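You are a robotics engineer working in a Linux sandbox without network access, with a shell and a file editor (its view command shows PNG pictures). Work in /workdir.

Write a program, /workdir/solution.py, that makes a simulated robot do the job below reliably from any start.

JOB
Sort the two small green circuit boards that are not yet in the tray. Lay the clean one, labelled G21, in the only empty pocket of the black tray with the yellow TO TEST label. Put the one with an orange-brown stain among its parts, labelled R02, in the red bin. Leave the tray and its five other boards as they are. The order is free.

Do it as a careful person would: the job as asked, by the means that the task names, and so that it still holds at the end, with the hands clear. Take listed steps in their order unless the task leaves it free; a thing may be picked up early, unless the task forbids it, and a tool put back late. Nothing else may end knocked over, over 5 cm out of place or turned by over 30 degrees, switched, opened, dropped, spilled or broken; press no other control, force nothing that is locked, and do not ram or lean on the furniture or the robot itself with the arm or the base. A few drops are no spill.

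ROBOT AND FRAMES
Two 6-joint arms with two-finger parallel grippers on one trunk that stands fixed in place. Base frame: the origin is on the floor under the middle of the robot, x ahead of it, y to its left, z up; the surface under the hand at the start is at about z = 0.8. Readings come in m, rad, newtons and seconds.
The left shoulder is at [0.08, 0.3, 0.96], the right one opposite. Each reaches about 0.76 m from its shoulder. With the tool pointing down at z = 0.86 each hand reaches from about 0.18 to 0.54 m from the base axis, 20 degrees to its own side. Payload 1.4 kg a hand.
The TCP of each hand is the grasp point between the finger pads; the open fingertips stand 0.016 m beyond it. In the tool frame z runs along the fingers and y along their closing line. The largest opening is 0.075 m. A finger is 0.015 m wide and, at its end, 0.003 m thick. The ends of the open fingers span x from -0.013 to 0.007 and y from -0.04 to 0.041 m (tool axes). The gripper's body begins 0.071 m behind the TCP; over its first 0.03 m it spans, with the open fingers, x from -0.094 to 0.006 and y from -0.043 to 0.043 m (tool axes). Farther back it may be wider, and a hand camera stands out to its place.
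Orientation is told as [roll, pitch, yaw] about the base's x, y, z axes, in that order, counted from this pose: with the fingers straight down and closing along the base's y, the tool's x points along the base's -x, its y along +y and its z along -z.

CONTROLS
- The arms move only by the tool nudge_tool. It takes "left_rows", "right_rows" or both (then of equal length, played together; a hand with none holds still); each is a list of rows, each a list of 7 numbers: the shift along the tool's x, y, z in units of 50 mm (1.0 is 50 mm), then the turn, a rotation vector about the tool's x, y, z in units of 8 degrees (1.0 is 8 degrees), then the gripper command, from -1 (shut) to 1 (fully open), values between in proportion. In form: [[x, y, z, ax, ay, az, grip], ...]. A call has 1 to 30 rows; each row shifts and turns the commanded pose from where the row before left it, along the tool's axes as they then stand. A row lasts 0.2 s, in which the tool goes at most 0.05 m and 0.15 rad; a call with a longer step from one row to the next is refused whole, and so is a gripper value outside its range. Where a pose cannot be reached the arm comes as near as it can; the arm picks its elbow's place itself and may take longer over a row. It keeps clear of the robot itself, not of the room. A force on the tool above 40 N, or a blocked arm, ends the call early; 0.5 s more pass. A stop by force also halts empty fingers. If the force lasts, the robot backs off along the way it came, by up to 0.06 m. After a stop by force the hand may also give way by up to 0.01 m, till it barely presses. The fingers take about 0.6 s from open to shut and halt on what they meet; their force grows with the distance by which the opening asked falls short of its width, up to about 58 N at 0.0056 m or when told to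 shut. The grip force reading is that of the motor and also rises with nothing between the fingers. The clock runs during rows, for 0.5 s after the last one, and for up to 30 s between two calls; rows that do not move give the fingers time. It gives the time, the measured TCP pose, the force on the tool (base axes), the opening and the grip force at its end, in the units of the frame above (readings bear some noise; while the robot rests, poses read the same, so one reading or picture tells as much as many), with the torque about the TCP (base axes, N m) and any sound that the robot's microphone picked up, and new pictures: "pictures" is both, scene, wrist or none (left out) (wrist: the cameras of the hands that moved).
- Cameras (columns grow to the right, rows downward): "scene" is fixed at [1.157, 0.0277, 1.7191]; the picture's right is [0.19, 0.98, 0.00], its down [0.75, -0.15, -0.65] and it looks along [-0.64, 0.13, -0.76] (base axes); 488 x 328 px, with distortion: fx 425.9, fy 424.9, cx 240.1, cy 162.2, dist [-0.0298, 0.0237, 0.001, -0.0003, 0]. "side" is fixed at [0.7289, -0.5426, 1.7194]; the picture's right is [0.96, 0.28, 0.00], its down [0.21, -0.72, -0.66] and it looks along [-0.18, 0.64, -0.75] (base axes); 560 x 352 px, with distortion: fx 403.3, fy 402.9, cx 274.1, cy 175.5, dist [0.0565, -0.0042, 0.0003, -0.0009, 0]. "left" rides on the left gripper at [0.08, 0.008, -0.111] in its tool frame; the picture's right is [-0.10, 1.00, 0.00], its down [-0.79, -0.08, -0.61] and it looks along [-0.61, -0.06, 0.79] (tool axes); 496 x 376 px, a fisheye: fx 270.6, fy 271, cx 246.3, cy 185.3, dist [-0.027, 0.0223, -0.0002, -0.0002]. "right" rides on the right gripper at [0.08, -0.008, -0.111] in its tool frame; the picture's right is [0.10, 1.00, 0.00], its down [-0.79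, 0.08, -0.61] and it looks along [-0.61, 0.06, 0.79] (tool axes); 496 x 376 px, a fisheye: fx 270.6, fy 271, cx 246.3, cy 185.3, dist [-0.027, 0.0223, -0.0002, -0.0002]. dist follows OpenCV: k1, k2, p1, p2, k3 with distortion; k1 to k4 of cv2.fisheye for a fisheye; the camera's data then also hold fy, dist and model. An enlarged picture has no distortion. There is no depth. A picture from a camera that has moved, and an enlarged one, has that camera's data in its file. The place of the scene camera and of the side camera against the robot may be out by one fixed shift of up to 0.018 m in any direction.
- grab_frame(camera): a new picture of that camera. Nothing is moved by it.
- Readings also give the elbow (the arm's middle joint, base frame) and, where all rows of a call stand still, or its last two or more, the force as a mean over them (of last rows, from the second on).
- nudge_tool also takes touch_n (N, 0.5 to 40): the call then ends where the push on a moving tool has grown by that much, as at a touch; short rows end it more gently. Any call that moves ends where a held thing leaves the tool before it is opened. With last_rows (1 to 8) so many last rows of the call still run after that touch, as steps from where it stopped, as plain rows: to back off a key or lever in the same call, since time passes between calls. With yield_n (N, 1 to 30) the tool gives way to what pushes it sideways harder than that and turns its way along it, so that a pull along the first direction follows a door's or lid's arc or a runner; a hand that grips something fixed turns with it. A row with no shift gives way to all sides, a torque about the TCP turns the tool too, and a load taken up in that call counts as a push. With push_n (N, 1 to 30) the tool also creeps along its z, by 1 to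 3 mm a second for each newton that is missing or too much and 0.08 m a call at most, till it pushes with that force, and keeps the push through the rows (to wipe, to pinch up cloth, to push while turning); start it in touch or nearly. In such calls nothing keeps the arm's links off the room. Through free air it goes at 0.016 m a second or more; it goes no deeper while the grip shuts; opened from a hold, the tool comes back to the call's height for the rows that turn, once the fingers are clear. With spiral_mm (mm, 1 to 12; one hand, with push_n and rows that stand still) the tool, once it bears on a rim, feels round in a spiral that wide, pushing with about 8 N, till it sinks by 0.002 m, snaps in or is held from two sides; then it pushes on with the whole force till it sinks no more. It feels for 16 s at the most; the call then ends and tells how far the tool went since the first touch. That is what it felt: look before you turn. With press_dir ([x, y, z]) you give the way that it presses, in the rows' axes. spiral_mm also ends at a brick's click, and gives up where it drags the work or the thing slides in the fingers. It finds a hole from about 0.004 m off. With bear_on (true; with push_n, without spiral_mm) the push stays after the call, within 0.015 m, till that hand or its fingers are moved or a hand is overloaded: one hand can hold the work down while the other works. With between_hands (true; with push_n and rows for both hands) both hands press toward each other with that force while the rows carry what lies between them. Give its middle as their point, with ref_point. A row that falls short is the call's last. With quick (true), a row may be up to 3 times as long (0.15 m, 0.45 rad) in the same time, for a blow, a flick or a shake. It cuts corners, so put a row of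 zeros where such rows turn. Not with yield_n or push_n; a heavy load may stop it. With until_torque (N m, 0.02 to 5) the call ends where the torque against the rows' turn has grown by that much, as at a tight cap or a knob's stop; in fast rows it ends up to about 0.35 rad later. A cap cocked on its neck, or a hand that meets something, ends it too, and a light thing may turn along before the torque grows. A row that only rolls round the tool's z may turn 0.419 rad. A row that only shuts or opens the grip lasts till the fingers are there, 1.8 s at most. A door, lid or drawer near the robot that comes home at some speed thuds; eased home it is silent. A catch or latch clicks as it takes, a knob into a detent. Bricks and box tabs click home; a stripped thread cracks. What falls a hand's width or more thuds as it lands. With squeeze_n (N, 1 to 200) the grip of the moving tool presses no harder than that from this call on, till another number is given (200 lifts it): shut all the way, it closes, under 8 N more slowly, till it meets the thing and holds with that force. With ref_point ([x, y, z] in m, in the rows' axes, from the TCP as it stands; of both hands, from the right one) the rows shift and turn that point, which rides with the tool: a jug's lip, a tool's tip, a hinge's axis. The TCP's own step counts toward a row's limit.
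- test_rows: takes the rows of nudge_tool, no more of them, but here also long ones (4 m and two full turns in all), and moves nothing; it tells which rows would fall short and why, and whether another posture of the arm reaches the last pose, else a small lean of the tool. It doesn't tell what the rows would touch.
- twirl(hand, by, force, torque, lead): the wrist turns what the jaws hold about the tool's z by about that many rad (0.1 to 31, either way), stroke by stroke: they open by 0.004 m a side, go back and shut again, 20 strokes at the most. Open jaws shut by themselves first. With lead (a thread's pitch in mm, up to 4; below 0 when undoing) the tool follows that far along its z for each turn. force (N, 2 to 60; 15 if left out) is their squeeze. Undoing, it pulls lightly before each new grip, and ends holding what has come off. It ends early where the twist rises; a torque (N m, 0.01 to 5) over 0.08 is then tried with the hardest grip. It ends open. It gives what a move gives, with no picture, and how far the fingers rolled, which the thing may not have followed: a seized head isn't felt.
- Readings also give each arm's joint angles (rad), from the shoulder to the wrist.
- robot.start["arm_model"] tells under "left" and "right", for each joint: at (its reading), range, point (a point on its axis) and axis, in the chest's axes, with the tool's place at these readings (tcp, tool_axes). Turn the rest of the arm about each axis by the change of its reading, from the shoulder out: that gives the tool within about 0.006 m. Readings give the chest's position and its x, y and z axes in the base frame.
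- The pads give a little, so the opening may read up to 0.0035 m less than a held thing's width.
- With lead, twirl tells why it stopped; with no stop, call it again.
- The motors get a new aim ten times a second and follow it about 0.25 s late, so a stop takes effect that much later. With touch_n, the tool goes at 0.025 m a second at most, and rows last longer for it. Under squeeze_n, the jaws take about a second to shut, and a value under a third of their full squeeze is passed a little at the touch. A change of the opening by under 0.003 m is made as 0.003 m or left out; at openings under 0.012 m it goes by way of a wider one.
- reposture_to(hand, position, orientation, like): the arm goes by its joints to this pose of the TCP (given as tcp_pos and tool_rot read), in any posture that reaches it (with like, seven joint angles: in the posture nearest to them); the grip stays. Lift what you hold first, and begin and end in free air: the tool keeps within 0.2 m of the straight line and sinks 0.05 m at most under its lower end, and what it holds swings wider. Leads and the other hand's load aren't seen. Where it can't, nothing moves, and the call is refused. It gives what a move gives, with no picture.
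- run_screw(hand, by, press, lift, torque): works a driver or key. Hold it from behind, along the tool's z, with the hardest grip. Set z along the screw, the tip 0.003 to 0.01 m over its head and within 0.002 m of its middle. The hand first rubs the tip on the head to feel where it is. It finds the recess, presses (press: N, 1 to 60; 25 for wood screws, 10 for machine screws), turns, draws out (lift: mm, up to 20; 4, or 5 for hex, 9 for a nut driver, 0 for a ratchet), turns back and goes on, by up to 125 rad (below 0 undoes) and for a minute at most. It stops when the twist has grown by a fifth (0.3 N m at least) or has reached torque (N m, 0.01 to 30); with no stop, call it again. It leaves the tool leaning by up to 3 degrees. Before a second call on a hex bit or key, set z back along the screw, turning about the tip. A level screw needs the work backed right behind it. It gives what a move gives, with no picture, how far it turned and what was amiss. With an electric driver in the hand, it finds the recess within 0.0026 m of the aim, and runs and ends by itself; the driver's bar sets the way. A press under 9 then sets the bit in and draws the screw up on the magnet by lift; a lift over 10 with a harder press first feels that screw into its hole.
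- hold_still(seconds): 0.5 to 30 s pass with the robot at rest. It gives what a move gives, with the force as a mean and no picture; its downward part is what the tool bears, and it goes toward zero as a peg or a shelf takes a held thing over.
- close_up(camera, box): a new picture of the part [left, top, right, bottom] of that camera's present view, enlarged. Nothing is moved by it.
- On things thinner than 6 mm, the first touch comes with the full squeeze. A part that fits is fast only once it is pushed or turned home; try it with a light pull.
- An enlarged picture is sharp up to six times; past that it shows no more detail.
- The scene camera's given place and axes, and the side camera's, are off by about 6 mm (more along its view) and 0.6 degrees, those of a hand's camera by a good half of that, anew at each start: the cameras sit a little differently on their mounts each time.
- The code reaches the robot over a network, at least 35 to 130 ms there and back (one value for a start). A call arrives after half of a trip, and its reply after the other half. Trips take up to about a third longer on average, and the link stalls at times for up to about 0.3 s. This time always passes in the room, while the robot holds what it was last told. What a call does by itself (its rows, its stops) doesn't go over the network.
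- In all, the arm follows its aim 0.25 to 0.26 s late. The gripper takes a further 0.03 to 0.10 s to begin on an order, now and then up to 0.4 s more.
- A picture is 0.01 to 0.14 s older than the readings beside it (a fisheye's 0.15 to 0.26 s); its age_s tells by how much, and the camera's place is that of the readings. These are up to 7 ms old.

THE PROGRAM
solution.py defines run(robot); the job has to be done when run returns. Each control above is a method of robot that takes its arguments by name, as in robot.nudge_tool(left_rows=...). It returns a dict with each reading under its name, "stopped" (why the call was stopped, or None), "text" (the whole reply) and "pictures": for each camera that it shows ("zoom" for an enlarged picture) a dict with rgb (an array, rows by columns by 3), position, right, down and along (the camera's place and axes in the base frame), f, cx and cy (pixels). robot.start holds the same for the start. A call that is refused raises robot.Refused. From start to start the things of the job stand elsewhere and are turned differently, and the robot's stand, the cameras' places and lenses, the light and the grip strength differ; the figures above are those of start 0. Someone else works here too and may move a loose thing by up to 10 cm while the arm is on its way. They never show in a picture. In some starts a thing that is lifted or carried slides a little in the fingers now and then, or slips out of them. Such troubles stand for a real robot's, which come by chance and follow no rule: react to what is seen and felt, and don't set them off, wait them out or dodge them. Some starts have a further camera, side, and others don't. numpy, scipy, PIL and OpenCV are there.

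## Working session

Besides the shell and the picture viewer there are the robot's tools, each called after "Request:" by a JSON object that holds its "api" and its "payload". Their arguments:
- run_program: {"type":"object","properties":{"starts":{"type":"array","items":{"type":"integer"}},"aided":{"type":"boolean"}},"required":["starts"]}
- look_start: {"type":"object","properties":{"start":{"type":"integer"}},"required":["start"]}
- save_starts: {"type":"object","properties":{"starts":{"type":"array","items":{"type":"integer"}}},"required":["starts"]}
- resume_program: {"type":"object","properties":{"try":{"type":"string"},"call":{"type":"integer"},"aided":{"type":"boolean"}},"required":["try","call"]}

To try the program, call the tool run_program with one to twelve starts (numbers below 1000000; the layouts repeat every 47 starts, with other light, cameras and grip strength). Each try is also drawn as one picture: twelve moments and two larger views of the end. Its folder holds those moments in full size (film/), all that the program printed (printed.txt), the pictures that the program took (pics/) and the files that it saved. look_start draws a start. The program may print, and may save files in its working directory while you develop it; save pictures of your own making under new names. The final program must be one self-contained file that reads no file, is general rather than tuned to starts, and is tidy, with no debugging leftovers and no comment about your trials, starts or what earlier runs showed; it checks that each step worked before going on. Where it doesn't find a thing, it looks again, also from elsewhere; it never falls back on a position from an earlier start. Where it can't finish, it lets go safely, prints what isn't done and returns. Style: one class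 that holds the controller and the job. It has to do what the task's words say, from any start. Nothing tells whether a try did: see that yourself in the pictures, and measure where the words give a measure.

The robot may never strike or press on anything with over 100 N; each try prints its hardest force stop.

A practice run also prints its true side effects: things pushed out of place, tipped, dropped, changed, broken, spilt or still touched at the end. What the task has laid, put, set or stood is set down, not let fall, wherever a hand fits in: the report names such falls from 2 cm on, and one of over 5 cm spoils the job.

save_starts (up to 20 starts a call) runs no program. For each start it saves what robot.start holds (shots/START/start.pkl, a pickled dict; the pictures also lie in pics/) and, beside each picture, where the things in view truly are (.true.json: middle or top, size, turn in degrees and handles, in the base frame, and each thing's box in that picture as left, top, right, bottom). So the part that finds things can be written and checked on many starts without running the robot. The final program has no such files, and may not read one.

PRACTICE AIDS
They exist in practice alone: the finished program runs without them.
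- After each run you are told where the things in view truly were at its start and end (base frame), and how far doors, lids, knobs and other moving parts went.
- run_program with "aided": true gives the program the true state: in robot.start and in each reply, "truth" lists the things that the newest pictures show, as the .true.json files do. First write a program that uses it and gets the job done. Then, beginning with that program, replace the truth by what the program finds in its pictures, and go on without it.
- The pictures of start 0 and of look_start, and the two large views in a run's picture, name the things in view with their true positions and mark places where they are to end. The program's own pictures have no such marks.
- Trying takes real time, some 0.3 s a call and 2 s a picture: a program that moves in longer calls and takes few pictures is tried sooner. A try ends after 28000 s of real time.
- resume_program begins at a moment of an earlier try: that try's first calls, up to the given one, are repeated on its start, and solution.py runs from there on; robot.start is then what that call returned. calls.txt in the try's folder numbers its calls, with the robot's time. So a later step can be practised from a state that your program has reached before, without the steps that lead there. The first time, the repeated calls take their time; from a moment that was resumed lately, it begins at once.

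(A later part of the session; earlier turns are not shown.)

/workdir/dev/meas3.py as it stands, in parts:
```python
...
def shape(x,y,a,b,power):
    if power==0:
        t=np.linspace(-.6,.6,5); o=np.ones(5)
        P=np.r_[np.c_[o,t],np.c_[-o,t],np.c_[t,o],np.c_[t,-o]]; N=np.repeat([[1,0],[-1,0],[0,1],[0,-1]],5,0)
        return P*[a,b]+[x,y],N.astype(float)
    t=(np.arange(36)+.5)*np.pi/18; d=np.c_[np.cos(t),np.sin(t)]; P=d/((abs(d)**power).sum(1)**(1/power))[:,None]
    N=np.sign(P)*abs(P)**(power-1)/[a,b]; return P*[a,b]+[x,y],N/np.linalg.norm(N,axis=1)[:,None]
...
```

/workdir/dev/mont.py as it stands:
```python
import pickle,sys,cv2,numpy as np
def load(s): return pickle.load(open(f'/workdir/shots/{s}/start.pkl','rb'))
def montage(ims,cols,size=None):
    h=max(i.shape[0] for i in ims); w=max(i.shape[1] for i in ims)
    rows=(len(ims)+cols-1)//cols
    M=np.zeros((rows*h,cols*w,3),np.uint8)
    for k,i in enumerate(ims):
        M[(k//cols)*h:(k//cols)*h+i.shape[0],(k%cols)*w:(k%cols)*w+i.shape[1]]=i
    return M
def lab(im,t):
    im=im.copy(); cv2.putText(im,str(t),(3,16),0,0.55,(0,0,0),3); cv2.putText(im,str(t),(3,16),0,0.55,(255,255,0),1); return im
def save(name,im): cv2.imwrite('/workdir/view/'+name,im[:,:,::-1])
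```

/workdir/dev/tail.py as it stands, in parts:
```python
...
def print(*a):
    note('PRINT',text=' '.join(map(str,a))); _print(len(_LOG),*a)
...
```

Request:
{"api": "run_program", "payload": {"starts": [34,35,36,37,38,39], "aided": false}}

```text
start 34: the program ran to its end; ended at 144 s after 113 calls; force stops 0; side effects: none; picture: runs/021_start34/film.png
truly, at the start (base frame, m): circuit board middle [0.39, 0.088, 0.808], turned 129.0 degrees; feed tray free pocket top [0.496, -0.136, 0.832], turned 180.0 degrees; circuit board middle [0.369, 0.237, 0.805], turned 158.0 degrees; reject bin middle [0.614, 0.267, 0.862], turned -90.0 degrees; circuit board middle [0.497, -0.24, 0.837], turned 180.0 degrees; circuit board middle [0.57, -0.239, 0.837], turned -180.0 degrees; small board tray middle [0.57, -0.188, 0.832], turned 180.0 degrees; circuit board middle [0.57, -0.136, 0.837], turned 180.0 degrees; circuit board middle [0.643, -0.239, 0.837], turned -180.0 degrees; rework mat middle [0.48, 0.062, 0.801], turned -180.0 degrees; circuit board middle [0.644, -0.137, 0.837], turned 180.0 degrees; nest brush middle [0.72, 0.43, 0.824], turned -168.0 degrees; near tester start button middle [0.602, -0.682, 0.931], slid to -0.0 (shut 0.0, open 0.004)
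truly, at the end (base frame, m): circuit board middle [0.496, -0.135, 0.837], turned 180.0 degrees; feed tray free pocket top [0.496, -0.136, 0.832], turned -180.0 degrees; circuit board middle [0.568, 0.272, 0.809], turned 2.0 degrees; reject bin middle [0.614, 0.267, 0.863], turned -90.0 degrees; circuit board middle [0.497, -0.24, 0.837], turned 180.0 degrees; near tester start button middle [0.602, -0.682, 0.931], slid to -0.0 (shut 0.0, open 0.004); circuit board middle [0.57, -0.24, 0.837], turned -180.0 degrees
truly, parts that move: near tester start button slides from 0 (shut) to 4 (open) mm: -0 at the start, -0 to -0 on the way, -0 at the end; near tester reset button slides from 0 (shut) to 4 (open) mm: -0 at the start, -0 to -0 on the way, -0 at the end

start 35: the program ran to its end; ended at 176 s after 137 calls; force stops 0; side effects: none; picture: runs/021_start35/film.png
truly, at the start (base frame, m): circuit board middle [0.484, 0.03, 0.808], turned 162.0 degrees; feed tray free pocket top [0.446, -0.141, 0.832], turned 180.0 degrees; circuit board middle [0.319, 0.356, 0.805], turned 177.0 degrees; reject bin middle [0.684, 0.221, 0.862], turned 95.0 degrees; circuit board middle [0.447, -0.245, 0.837], turned 180.0 degrees; circuit board middle [0.52, -0.244, 0.837], turned -180.0 degrees; small board tray middle [0.52, -0.193, 0.832], turned 180.0 degrees; circuit board middle [0.52, -0.141, 0.837], turned 180.0 degrees; circuit board middle [0.593, -0.244, 0.837], turned -180.0 degrees; circuit board middle [0.594, -0.142, 0.837], turned 180.0 degrees; rework mat middle [0.43, 0.057, 0.801], turned -180.0 degrees; nest brush middle [0.67, 0.43, 0.824], turned -168.0 degrees; near tester start button middle [0.552, -0.682, 0.931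], slid to -0.0 (shut 0.0, open 0.004); near tester power switch middle [0.616, -0.673, 0.936], turned to 90.0 degrees (shut 0.0, open 90.0)
truly, at the end (base frame, m): circuit board middle [0.447, -0.14, 0.837], turned 180.0 degrees; feed tray free pocket top [0.446, -0.141, 0.832], turned -180.0 degrees; circuit board middle [0.71, 0.231, 0.809], turned -5.0 degrees; reject bin middle [0.684, 0.221, 0.863], turned 95.0 degrees; circuit board middle [0.447, -0.245, 0.837], turned 180.0 degrees; near tester start button middle [0.552, -0.682, 0.931], slid to -0.0 (shut 0.0, open 0.004); circuit board middle [0.52, -0.244, 0.837], turned -180.0 degrees; near tester reset button middle [0.552, -0.728, 0.931], slid to -0.0 (shut 0.0, open 0.004); near tester power switch middle [0.616, -0.673, 0.936], turned to 90.0 degrees (shut 0.0, open 90.0); small board tray middle [0.52, -0.193, 0.832], turned -180.0 degrees
truly, parts that move: near tester start button slides from 0 (shut) to 4 (open) mm: -0 at the start, -0 to -0 on the way, -0 at the end; near tester power switch turns from 0 (shut) to 90 (open) degrees: 90 at the start, 90 to 90 on the way, 90 at the end; near tester reset button slides from 0 (shut) to 4 (open) mm: -0 at the start, -0 to -0 on the way, -0 at the end; tray clamp air switch turns from 0 (shut) to 90 (open) degrees: 0 at the start, 0 to 0 on the way, 0 at the end
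Trouble: the board slipped out of the fingers.

start 36: the program ran to its end; ended at 131 s after 105 calls; force stops 0; side effects: none; picture: runs/021_start36/film.png
truly, at the start (base frame, m): circuit board middle [0.551, 0.031, 0.808], turned -153.0 degrees; feed tray free pocket top [0.496, -0.22, 0.832], turned -180.0 degrees; circuit board middle [0.408, 0.275, 0.805], turned 130.0 degrees; reject bin middle [0.742, 0.242, 0.862], turned 179.0 degrees; circuit board middle [0.497, -0.325, 0.837], turned 180.0 degrees; circuit board middle [0.569, -0.325, 0.837], turned -180.0 degrees; small board tray middle [0.57, -0.272, 0.832], turned -180.0 degrees; circuit board middle [0.57, -0.221, 0.837], turned 180.0 degrees; circuit board middle [0.643, -0.325, 0.837], turned -180.0 degrees; circuit board middle [0.644, -0.222, 0.837], turned 180.0 degrees; rework mat middle [0.48, -0.024, 0.801], turned 180.0 degrees; nest brush middle [0.72, 0.48, 0.824], turned -168.0 degrees; near tester start button middle [0.602, -0.632, 0.931], slid to -0.0 (shut 0.0, open 0.004); near tester power switch middle [0.666, -0.623, 0.936], turned to 90.0 degrees (shut 0.0, open 90.0); near tester reset button middle [0.602, -0.678, 0.931], slid to -0.0 (shut 0.0, open 0.004)
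truly, at the end (base frame, m): circuit board middle [0.497, -0.22, 0.837], turned -180.0 degrees; feed tray free pocket top [0.496, -0.221, 0.832], turned -180.0 degrees; circuit board middle [0.757, 0.295, 0.809], turned 30.0 degrees; reject bin middle [0.742, 0.242, 0.863], turned 178.0 degrees; circuit board middle [0.497, -0.326, 0.837], turned -180.0 degrees; circuit board middle [0.57, -0.326, 0.837], turned -180.0 degrees; near tester start button middle [0.602, -0.632, 0.931], slid to -0.0 (shut 0.0, open 0.004); small board tray middle [0.57, -0.273, 0.832], turned -180.0 degrees; near tester reset button middle [0.602, -0.678, 0.931], slid to -0.0 (shut 0.0, open 0.004); circuit board middle [0.57, -0.222, 0.837], turned 180.0 degrees
truly, parts that move: near tester start button slides from 0 (shut) to 4 (open) mm: -0 at the start, -0 to -0 on the way, -0 at the end; near tester power switch turns from 0 (shut) to 90 (open) degrees: 90 at the start, 90 to 90 on the way, 90 at the end; near tester reset button slides from 0 (shut) to 4 (open) mm: -0 at the start, -0 to -0 on the way, -0 at the end; near tester probe nest slides from 0 (shut) to 4 (open) mm: -0 at the start, -0 to -0 on the way, -0 at the end; spray bottle trigger turns from 0 (shut) to 20 (open) degrees: -0 at the start, -0 to -0 on the way, -0 at the end; tray clamp air switch turns from 0 (shut) to 90 (open) degrees: 0 at the start, 0 to 0 on the way, 0 at the end; main switch turns from 0 (shut) to 90 (open) degrees: 90 at the start, 90 to 90 on the way, 90 at the end

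start 37: the program ran to its end; ended at 184 s after 142 calls; force stops 0; side effects: none; picture: runs/021_start37/film.png
truly, at the start (base frame, m): circuit board middle [0.568, -0.016, 0.808], turned 104.0 degrees; feed tray free pocket top [0.496, -0.188, 0.832], turned 180.0 degrees; circuit board middle [0.45, 0.191, 0.805], turned -104.0 degrees; reject bin middle [0.662, 0.232, 0.862], turned 106.0 degrees; circuit board middle [0.497, -0.292, 0.837], turned 180.0 degrees; circuit board middle [0.57, -0.291, 0.837], turned -180.0 degrees; small board tray middle [0.57, -0.24, 0.832], turned 180.0 degrees; circuit board middle [0.57, -0.188, 0.837], turned 180.0 degrees; circuit board middle [0.643, -0.291, 0.837], turned -180.0 degrees; circuit board middle [0.644, -0.189, 0.837], turned 180.0 degrees; rework mat middle [0.48, 0.01, 0.801], turned -180.0 degrees; nest brush middle [0.72, 0.38, 0.824], turned -168.0 degrees
truly, at the end (base frame, m): circuit board middle [0.499, -0.188, 0.837], turned -180.0 degrees; feed tray free pocket top [0.496, -0.188, 0.832], turned 180.0 degrees; circuit board middle [0.653, 0.233, 0.809], turned -161.0 degrees; reject bin middle [0.662, 0.232, 0.863], turned 106.0 degrees; circuit board middle [0.497, -0.292, 0.837], turned 180.0 degrees; circuit board middle [0.57, -0.291, 0.837], turned -180.0 degrees; small board tray middle [0.57, -0.24, 0.832], turned 180.0 degrees
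truly, parts that move: near tester start button slides from 0 (shut) to 4 (open) mm: -0 at the start, -0 to -0 on the way, -0 at the end; spray bottle trigger turns from 0 (shut) to 20 (open) degrees: -0 at the start, -0 to -0 on the way, -0 at the end; tray clamp air switch turns from 0 (shut) to 90 (open) degrees: 0 at the start, 0 to 0 on the way, 0 at the end; main switch turns from 0 (shut) to 90 (open) degrees: 90 at the start, 90 to 90 on the way, 90 at the end

start 38: the program ran to its end; ended at 254 s after 187 calls; force stops 0; side effects: none; picture: runs/021_start38/film.png
truly, at the start (base frame, m): circuit board middle [0.555, 0.079, 0.808], turned 145.0 degrees; feed tray free pocket top [0.529, -0.148, 0.832], turned 180.0 degrees; circuit board middle [0.457, 0.231, 0.805], turned 35.0 degrees; reject bin middle [0.79, 0.281, 0.862], turned -4.0 degrees; circuit board middle [0.53, -0.252, 0.837], turned 180.0 degrees; circuit board middle [0.603, -0.251, 0.837], turned -180.0 degrees; small board tray middle [0.603, -0.2, 0.832], turned 180.0 degrees; circuit board middle [0.603, -0.148, 0.837], turned 180.0 degrees; circuit board middle [0.676, -0.251, 0.837], turned -180.0 degrees; rework mat middle [0.513, 0.05, 0.801], turned 180.0 degrees; circuit board middle [0.677, -0.149, 0.837], turned 180.0 degrees; nest brush middle [0.72, 0.48, 0.824], turned -168.0 degrees; near tester start button middle [0.602, -0.632, 0.931], slid to -0.0 (shut 0.0, open 0.004); near tester power switch middle [0.666, -0.623, 0.936], turned to 90.0 degrees (shut 0.0, open 90.0); near tester reset button middle [0.602, -0.678, 0.931], slid to -0.0 (shut 0.0, open 0.004)
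truly, at the end (base frame, m): circuit board middle [0.529, -0.149, 0.837], turned 179.0 degrees; feed tray free pocket top [0.529, -0.15, 0.832], turned -180.0 degrees; circuit board middle [0.804, 0.225, 0.809], turned -88.0 degrees; reject bin middle [0.79, 0.281, 0.863], turned -4.0 degrees; near tester start button middle [0.602, -0.632, 0.931], slid to -0.0 (shut 0.0, open 0.004); circuit board middle [0.53, -0.253, 0.837], turned -180.0 degrees; near tester reset button middle [0.602, -0.678, 0.931], slid to -0.0 (shut 0.0, open 0.004)
truly, parts that move: near tester start button slides from 0 (shut) to 4 (open) mm: -0 at the start, -0 to -0 on the way, -0 at the end; near tester power switch turns from 0 (shut) to 90 (open) degrees: 90 at the start, 90 to 90 on the way, 90 at the end; near tester reset button slides from 0 (shut) to 4 (open) mm: -0 at the start, -0 to -0 on the way, -0 at the end; near tester probe nest slides from 0 (shut) to 4 (open) mm: -0 at the start, -0 to -0 on the way, -0 at the end; main switch turns from 0 (shut) to 90 (open) degrees: 90 at the start, 90 to 90 on the way, 90 at the end; tray clamp air switch turns from 0 (shut) to 90 (open) degrees: 0 at the start, 0 to 0 on the way, 0 at the end
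Trouble: the board slipped out of the fingers.
Trouble: the board slipped out of the fingers.

start 39: the program ran to its end; ended at 273 s after 240 calls; force stops 0; side effects: none; picture: runs/021_start39/film.png
truly, at the start (base frame, m): circuit board middle [0.593, -0.115, 0.808], turned 110.0 degrees; feed tray free pocket top [0.606, -0.248, 0.832], turned 180.0 degrees; circuit board middle [0.552, 0.092, 0.805], turned -104.0 degrees; reject bin middle [0.779, 0.188, 0.862], turned 82.0 degrees; circuit board middle [0.607, -0.352, 0.837], turned 180.0 degrees; small board tray middle [0.68, -0.3, 0.832], turned 180.0 degrees; circuit board middle [0.68, -0.351, 0.837], turned -180.0 degrees; circuit board middle [0.68, -0.248, 0.837], turned 180.0 degrees; rework mat middle [0.59, -0.05, 0.801], turned -180.0 degrees; nest brush middle [0.72, 0.38, 0.824], turned -168.0 degrees; circuit board middle [0.753, -0.351, 0.837], turned -180.0 degrees; circuit board middle [0.754, -0.249, 0.837], turned 180.0 degrees
truly, at the end (base frame, m): circuit board middle [0.607, -0.247, 0.837], turned -180.0 degrees; feed tray free pocket top [0.606, -0.249, 0.832], turned -180.0 degrees; circuit board middle [0.781, 0.185, 0.809], turned -86.0 degrees; reject bin middle [0.779, 0.188, 0.863], turned 82.0 degrees; circuit board middle [0.607, -0.352, 0.837], turned -180.0 degrees; near tester start button middle [0.602, -0.732, 0.931], slid to -0.0 (shut 0.0, open 0.004)
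truly, parts that move: near tester start button slides from 0 (shut) to 4 (open) mm: -0 at the start, -0 to -0 on the way, -0 at the end; main switch turns from 0 (shut) to 90 (open) degrees: 90 at the start, 90 to 90 on the way, 90 at the end; near tester power switch turns from 0 (shut) to 90 (open) degrees: 90 at the start, 90 to 90 on the way, 90 at the end; near tester probe nest slides from 0 (shut) to 4 (open) mm: -0 at the start, -0 to -0 on the way, -0 at the end; tray clamp air switch turns from 0 (shut) to 90 (open) degrees: 0 at the start, 0 to 0 on the way, 0 at the end; spray bottle trigger turns from 0 (shut) to 20 (open) degrees: -0 at the start, -0 to -0 on the way, -0 at the end
Trouble: the tray with its five boards is not to be seen.
Trouble: the board is not where it was.
```

View /workdir/runs/021_start39/film.png

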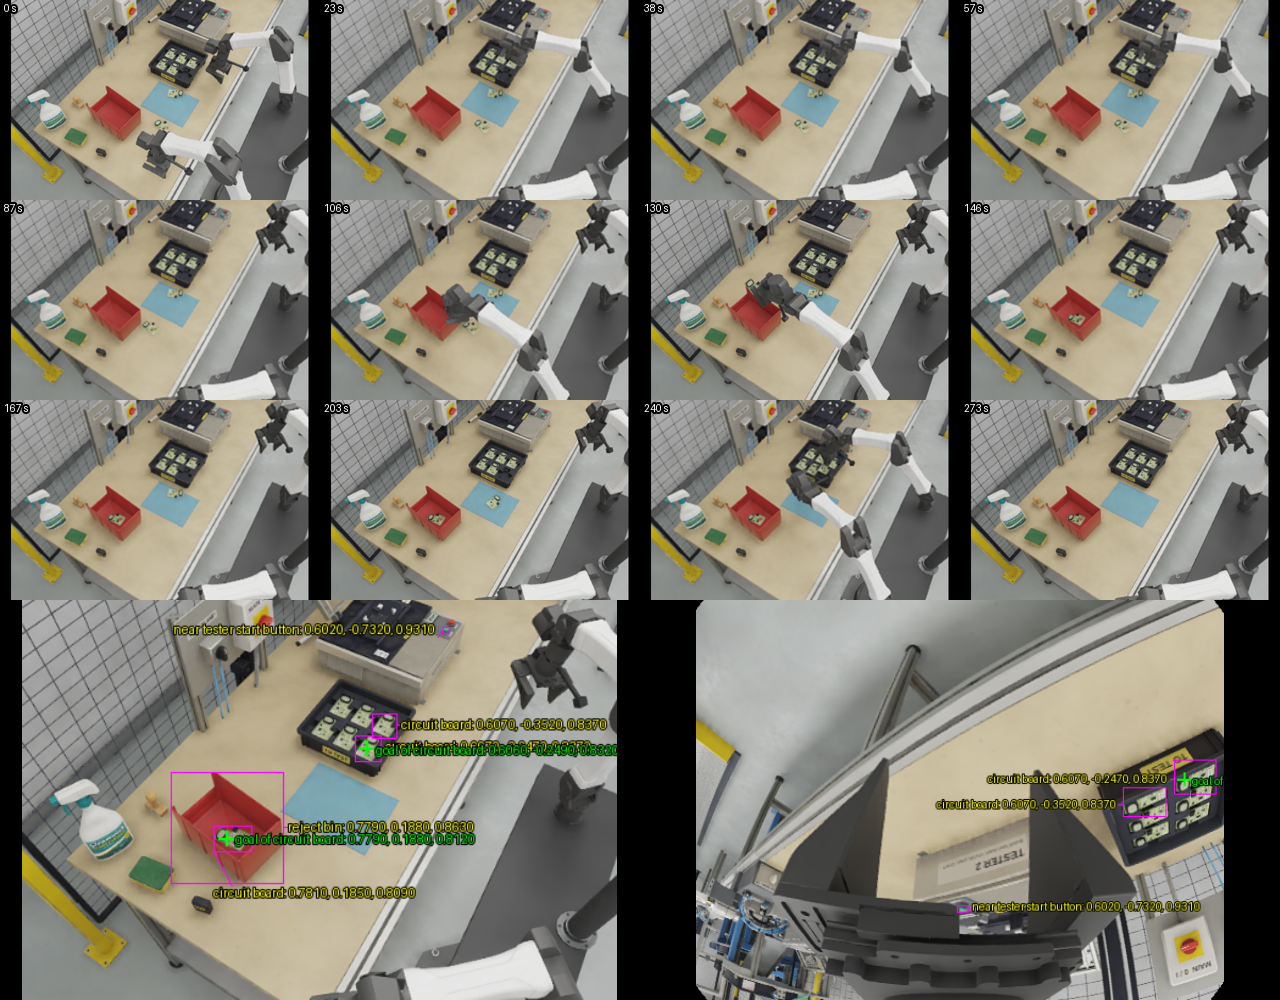

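View /workdir/runs/021_start37/film.png

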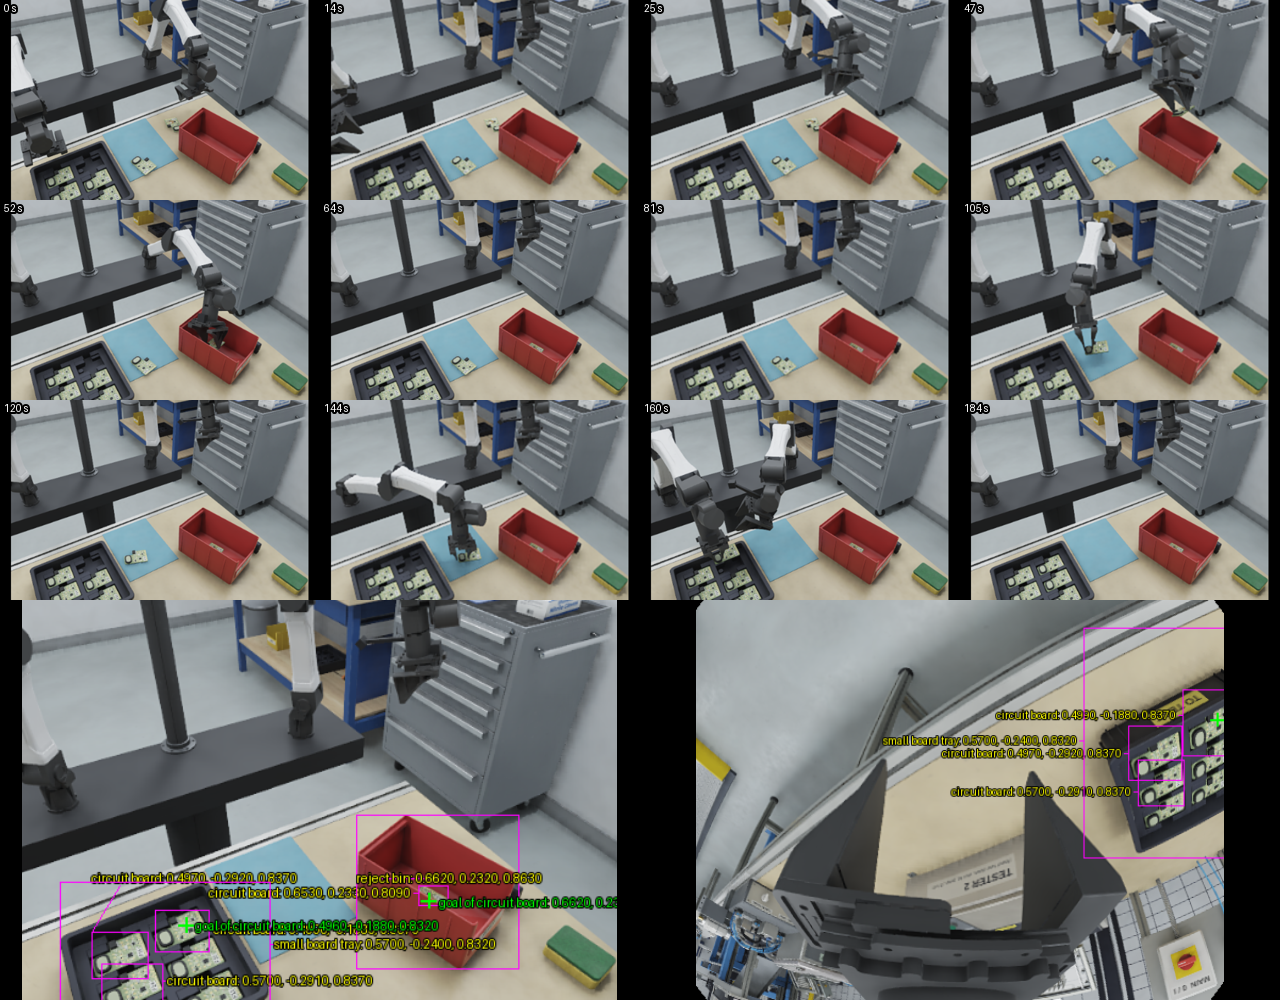

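```bash
cd /workdir/runs/021_start39; cut -c1-110 calls.txt | head -120; ls pics | wc -l; ls pics/*.png | head -70 | xargs -n1 basename | tr '\n' ' '; cat /workdir/dev/pv.py
```

```text
1 1.6 s nudge_tool
2 3.0 s nudge_tool
3 5.9 s nudge_tool
4 8.6 s nudge_tool
5 8.7 s grab_frame
6 8.7 s grab_frame
7 16.9 s nudge_tool
8 17.1 s grab_frame
9 17.2 s close_up
10 17.4 s close_up
11 17.6 s close_up
12 17.7 s close_up
13 17.9 s close_up
14 20.0 s nudge_tool
15 20.1 s grab_frame
16 20.3 s close_up
17 20.5 s close_up
18 20.6 s close_up
19 20.8 s close_up
20 22.5 s nudge_tool
21 22.6 s grab_frame
22 22.8 s close_up
23 22.9 s close_up
24 23.1 s close_up
25 23.3 s close_up
26 24.9 s nudge_tool
27 24.9 s grab_frame
28 25.1 s close_up
29 25.3 s close_up
30 25.5 s close_up
31 25.7 s close_up
32 27.4 s nudge_tool
33 27.4 s grab_frame
34 27.6 s close_up
35 27.7 s close_up
36 27.9 s close_up
37 28.0 s close_up
38 28.2 s close_up
39 29.6 s nudge_tool
40 29.7 s grab_frame
41 29.9 s close_up
42 30.0 s close_up
43 30.1 s close_up
44 30.3 s close_up
45 30.5 s close_up
46 32.2 s nudge_tool
47 32.2 s grab_frame
48 32.4 s close_up
49 32.6 s close_up
50 32.7 s close_up
51 32.9 s close_up
52 33.1 s close_up
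53 34.9 s nudge_tool
54 35.0 s grab_frame
55 35.2 s close_up
56 35.5 s close_up
57 35.7 s close_up
58 35.9 s close_up
59 37.5 s nudge_tool
60 37.5 s grab_frame
61 37.7 s close_up
62 37.9 s close_up
63 38.1 s close_up
64 38.2 s close_up
65 40.2 s nudge_tool
66 40.2 s grab_frame
67 40.4 s close_up
68 40.6 s close_up
69 40.8 s close_up
70 41.0 s close_up
71 41.2 s close_up
72 42.9 s nudge_tool
73 42.9 s grab_frame
74 43.1 s close_up
75 43.3 s close_up
76 43.5 s close_up
77 43.7 s close_up
78 49.1 s nudge_tool
79 49.1 s grab_frame
80 49.2 s grab_frame
81 57.0 s nudge_tool
82 57.0 s grab_frame
83 57.2 s close_up
84 57.4 s close_up
85 57.6 s close_up
86 57.7 s close_up
87 57.9 s close_up
88 58.6 s close_up
89 59.2 s close_up
90 65.0 s nudge_tool
91 71.5 s nudge_tool
92 71.6 s grab_frame
93 71.7 s close_up
94 72.0 s close_up
95 72.2 s close_up
96 73.4 s nudge_tool
97 77.4 s nudge_tool
98 77.4 s grab_frame
99 77.5 s close_up
100 78.4 s nudge_tool
101 80.4 s nudge_tool
102 80.4 s close_up
103 81.8 s nudge_tool
104 87.2 s nudge_tool
105 88.1 s nudge_tool
106 88.2 s grab_frame
107 88.2 s grab_frame
108 96.2 s nudge_tool
109 96.3 s grab_frame
110 96.3 s close_up
111 97.3 s close_up
112 97.9 s close_up
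113 105.7 s nudge_tool
114 108.2 s nudge_tool
115 108.3 s grab_frame
116 108.4 s close_up
117 108.6 s close_up
118 108.8 s close_up
119 110.0 s nudge_tool
120 114.5 s nudge_tool
306
000_left.png 000_right.png 000_scene.png 000_side.png 006_scene.png 007_side.png 010_right.png 011_zoom.png 012_zoom.png 013_zoom.png 014_zoom.png 015_zoom.png 017_right.png 018_zoom.png 019_zoom.png 020_zoom.png 021_zoom.png 024_right.png 025_zoom.png 026_zoom.png 027_zoom.png 028_zoom.png 030_right.png 031_zoom.png 032_zoom.png 033_zoom.png 034_zoom.png 036_right.png 037_zoom.png 039_zoom.png 040_zoom.png 041_zoom.png 042_zoom.png 044_right.png 045_zoom.png 046_zoom.png 047_zoom.png 048_zoom.png 049_zoom.png 051_right.png 052_zoom.png 053_zoom.png 054_zoom.png 056_zoom.png 057_zoom.png 059_right.png 060_zoom.png 061_zoom.png 062_zoom.png 063_zoom.png 065_right.png 066_zoom.png 067_zoom.png 069_zoom.png 070_zoom.png 072_right.png 073_zoom.png 074_zoom.png 075_zoom.png 076_zoom.png 077_zoom.png 079_right.png 081_zoom.png 082_zoom.png 083_zoom.png 084_zoom.png 087_scene.png 088_side.png 091_right.png 092_zoom.png import pickle,sys
from mont import *
# pv.py out size cols run:i,j,k run:...
out,size,cols=sys.argv[1],int(sys.argv[2]),int(sys.argv[3]); ims=[]
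for a in sys.argv[4:]:
    run,idx=a.split(':'); L=pickle.load(open(f'/workdir/runs/{run}/log.pkl','rb'))
    for i in map(int,idx.split(',')):
        n,k,o=L[i]
        for c,p in (o.get('pictures') or {}).items():
            im=p['rgb']; f=size/max(im.shape[:2]); ims.append(lab(cv2.resize(im,None,fx=f,fy=f,interpolation=cv2.INTER_AREA),f'{run[-2:]} {i} {k.get("camera",c)}'))
save(out,montage(ims,cols))
```

```bash
cd /workdir/dev; cat ../runs/021_start39/pics/010_right.json; echo; cat ../runs/021_start39/pics/011_zoom.json; echo; cat > chk39.py <<'EOF'
import json,glob,sys,cv2,numpy as np
from mont import *
import sol
from sol import *
run='/workdir/runs/021_start39/pics/'
ims=[]
for f in sorted(glob.glob(run+'*.png'))[6:30]:
    im=cv2.cvtColor(cv2.imread(f),cv2.COLOR_BGR2RGB); s=250/max(im.shape[:2])
    ims.append(lab(cv2.resize(im,None,fx=s,fy=s,interpolation=cv2.INTER_AREA),f.split('/')[-1]))
save('t39.png',montage(ims,6))
EOF
python chk39.py; ls /workdir/view/t39.png
```

```text
{"position": [0.5942, -0.3525, 1.1629], "right": [-0.8307, -0.5073, -0.2296], "down": [-0.5417, 0.8315, 0.1227], "along": [0.1287, 0.2263, -0.9655], "f": 270.6, "cx": 246.3, "cy": 185.3, "fy": 271.0, "dist": [-0.027, 0.0223, -0.0002, -0.0002], "model": "fisheye", "age_s": 0.216}
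{"position": [0.5942, -0.3524, 1.163], "right": [-0.8306, -0.5073, -0.2297], "down": [-0.5418, 0.8315, 0.1227], "along": [0.1288, 0.2264, -0.9655], "f": 1099.5, "cx": 406.8, "cy": 224.4, "age_s": 0.219}
/workdir/view/t39.png
```

View /workdir/view/t39.png

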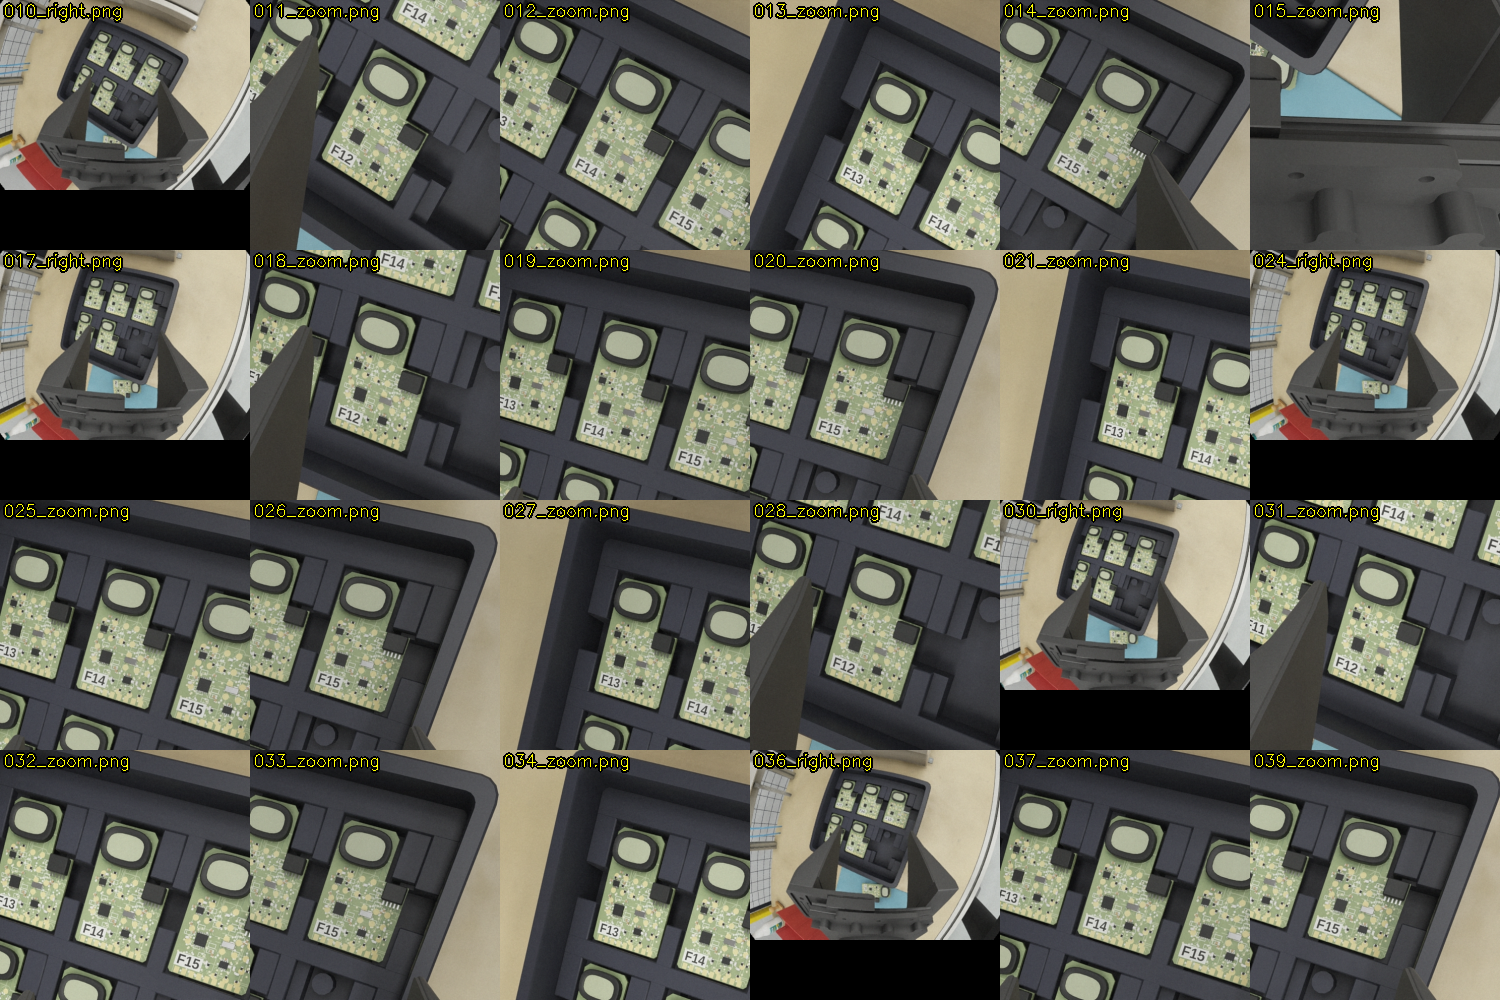

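```bash
cd /workdir/dev; cp sol.py sol_v021.py; grep -n "def find_tray" -A28 sol.py; grep -n "def look_down" -A10 sol.py; cat ed.py; ls ../shots | tr '\n' ' '; grep -n "tray_layout" *.py | grep -v "^sol_\|^e[0-9]" | head
```

```text
1052:    def find_tray(self):
1053-        """Find the tray by its five boards, and with them the empty pocket."""
1054-        seen = [onto_height(picture, board, SEAT)[:2, 3] for picture in self.overview.values()
1055-                for board in flat_boards(picture, *WORKSPACE, 0.75) if lies_in_tray(picture, board)]
1056-        spots = [np.mean(seen, 0)] * bool(seen) + list(SCAN[::-1])
1057-        for _ in range(len(spots) + 2):
1058-            if not spots:
1059-                break
1060-            spot = spots.pop(0)
1061-            hand = 'right' if spot[1] < 0.1 else 'left'
1062-            picture = self.look_down(hand, spot, 0.1)
1063-            guesses = [board for board in flat_boards(picture, pose((*spot, SEAT)), (.2, .2))
1064-                       if lies_in_tray(picture, board)]
1065-            boards = [board for _, board in self.confirmed(hand, guesses)]
1066-            layout = tray_layout(boards)
1067-            note('tray', spot=spot, n=len(boards), layout=layout and layout[0], cell=layout and layout[1])  #DBG
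1068-            if layout:
1069-                self.tray, self.empty_cell = level(self.levelled(picture, layout[0]), SEAT), layout[1]
1070-                note('tray', tray=self.tray, z=self.levelled(picture, layout[0])[2, 3], error=against('small board tray', self.tray))  #DBG
1071-                self.tray_views, self.tray_lost = self.overview, False
1072-                self.front = min(self.front, self.tray[0, 3] - TRAY_HALF[0] + 0.04)
1073-                return
1074-            if boards:
1075-                spots.insert(0, np.mean([board[:2, 3] for board in boards], 0))
1076-        raise RuntimeError('the tray with its five boards is not to be seen')
1077-
1078-    def cell_of(self, board, play=PITCH / 2):
1079-        """The index of the tray's cell that the board lies in, or None."""
1080-        local = inv(self.tray) @ board
1017:    def look_down(self, hand, centre, half):
1018-        """Hold the hand's camera high over a patch of the bench and take a picture."""
1019-        self.park(other(hand))
1020-        points = np.array([(centre[0] + i * half, centre[1] + j * half, SEAT) for i in (-1, 0, 1) for j in (-1, 0, 1)])
1021-        self.travel(hand, self.viewpoint(hand, points, 0.03, 0.2 + half, SKYLINE),
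1022-                    SKYLINE if self.tool(hand)[2, 3] > SKYLINE else BENCH)
1023-        return self.look_out(hand)
1024-
1025-    def survey(self):
1026-        """Take in the bench through the fixed cameras, with the arms out of the way."""
1027-        for hand in HANDS:
import re
s=open('/workdir/dev/sol.py').read()
def rep(a,b,n=1):
    global s
    assert s.count(a)==n,(s.count(a),a)
    s=s.replace(a,b)
def repfun(name,new,indent='    '):
    global s
    m=re.search(r'^'+indent+r'def '+name+r'\(.*?(?=^\n+'+indent+r'(def |# -|class |[A-Z_]+[, ])|^\n\ndef )',s,re.S|re.M)
    assert m,name
    s=s[:m.start()]+new.lstrip('\n')+s[m.end():]
def done():
    compile(s,'sol.py','exec'); open('/workdir/dev/sol.py','w').write(s)
    import os; os.system('python /workdir/dev/build.py')
0 1 10 11 12 13 14 15 16 17 18 19 2 20 21 22 23 24 25 26 27 28 29 3 30 31 32 33 4 5 6 7 8 9 sol.py:521:def tray_layout(boards):
sol.py:1066:            layout = tray_layout(boards)
```

```bash
cd /workdir/dev; cat tail.py; cat nt.sh; nproc; python - <<'EOF'
import json,glob
for s in sorted(glob.glob('/workdir/shots/*'),key=lambda p:int(p.split('/')[-1]))[:1]:
    f=glob.glob(s+'/pics/*scene*.true.json')[0]; d=json.load(open(f)); print(str(d)[:700])
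EOF
```

```text
import pickle as _pickle, time as _time, traceback as _tb
_LOG=[]; _NOTES=open('notes.txt','w'); _TRUTH={}; _T0=_time.time()
def _fmt(v):
    if isinstance(v,np.ndarray) and v.shape==(4,4): return '<%.4f %.4f %.4f y%.1f t%.1f>'%(*v[:3,3],np.degrees(heading(v)),np.degrees(tilt(v)))
    if isinstance(v,np.ndarray) and v.shape==(6,): return '(%.1f %.1f %.1f|%.1f %.1f %.1f)'%(*v[:3]*1e3,*np.degrees(v[3:]))
    if isinstance(v,np.ndarray): return '['+' '.join('%.3g'%x for x in v.ravel())+']'
    if isinstance(v,(float,np.floating)): return '%.3g'%v
    if isinstance(v,dict): return '{'+' '.join(f'{k}:{_fmt(x)}' for k,x in v.items())+'}'
    if isinstance(v,(list,tuple)): return '['+' '.join(map(_fmt,v))+']'
    return str(v)
def note(tag,**k):
    if 'q' in k: k['q']=list(np.round(k['q'],2))
    _NOTES.write(f'{len(_LOG):3d} {tag} '+' '.join(f'{a}={_fmt(b)}' for a,b in k.items() if b is not None)+'\n'); _NOTES.flush()
def describe(g): return ('speaker' if g.width<.03 else 'edge%.0f:'%(placed(g.pose,[[0,0,.016]])[0,1]*100))+'%+d lean %d'%(round(np.degrees(heading(g.pose@about('y',g.lean)@about('x',np.pi)))),round(np.degrees(g.lean)))
def _things(name): return [pose(t.get('centre',t.get('top')),(0,0,np.radians(t.get('yaw',0)))) for t in _TRUTH.get('now',[]) if t['name']==name]
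def against(name,T):
    L=_things(name)
    return step_between(min(L,key=lambda a:norm(a[:2,3]-T[:2,3])),T) if L else None
def true_board(T,rel=None):
    L=[t for t in _TRUTH.get('now',[]) if t['name']=='circuit board']
    if not L: return None
    t=min(L,key=lambda t:norm(np.array(t['centre'])-T[:3,3])); c=np.array(t['centre'])
    if rel and _things(rel): c=(inv(_things(rel)[0])@np.r_[c,1])[:3]
    return '%s y%s t%s'%((c*1e3).round(1),t['yaw'],t['tilt'])
class _Proxy:
    def __init__(s,r): s._r=r; s.start=r.start; s.Refused=r.Refused; _LOG.append(('start',{},r.start)); _TRUTH['now']=r.start.get('truth') or []
    def __getattr__(s,n):
        def f(**k):
            o=getattr(s._r,n)(**k); _LOG.append((n,k,o))
            if o.get('truth'): _TRUTH['now']=o['truth']
            if 'heard' in o.get('text',''): note('HEARD',text=[l for l in o['text'].split('\n') if 'heard' in l])
            return o
        return f
_print=print
def print(*a):
    note('PRINT',text=' '.join(map(str,a))); _print(len(_LOG),*a)
def run(robot):
    try: BoardSorter(_Proxy(robot)).run()
    except Exception: note('CRASH',text=_tb.format_exc()); raise
    finally:
        _pickle.dump(_LOG,open('log.pkl','wb')); _print('calls',len(_LOG),'pictures',sum(bool(o.get('pictures')) for _,_,o in _LOG),'real %.0f s'%(_time.time()-_T0),'cpu %.0f'%_time.process_time())
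#!/bin/bash
# condensed notes of a run
grep -v -e ' find ' -e ' bin best' -e ' afar ' -e ' anchor ' -e ' posture ' -e ' close stain' ${2:+-e "$2"} /workdir/runs/$1/notes.txt | cut -c1-230
2
{'time_s': 0.0, 'things': [{'name': 'circuit board', 'centre': [0.647, 0.118, 0.808], 'size': [0.056, 0.084, 0.01], 'yaw': -108.0, 'tilt': 0, 'foot_top_z': [0.803, 0.813], 'box': [229, 228, 254, 260]}, {'name': 'feed tray free pocket', 'top': [0.63, -0.148, 0.832], 'size': [0.061, 0.089], 'yaw': 180.0}, {'name': 'circuit board', 'centre': [0.414, 0.176, 0.805], 'size': [0.056, 0.084, 0.01], 'yaw': -63.0, 'tilt': 0, 'foot_top_z': [0.8, 0.81], 'box': [229, 156, 262, 180]}, {'name': 'reject bin', 'centre': [0.728, 0.313, 0.862], 'size': [0.15, 0.235, 0.125], 'yaw': -69.0, 'tilt': 0, 'foot_top_z': [0.8, 0.925], 'handles': [[0.621, 0.271, 0.865]], 'box': [276, 184, 400, 315]}, {'name': 'circuit b
```

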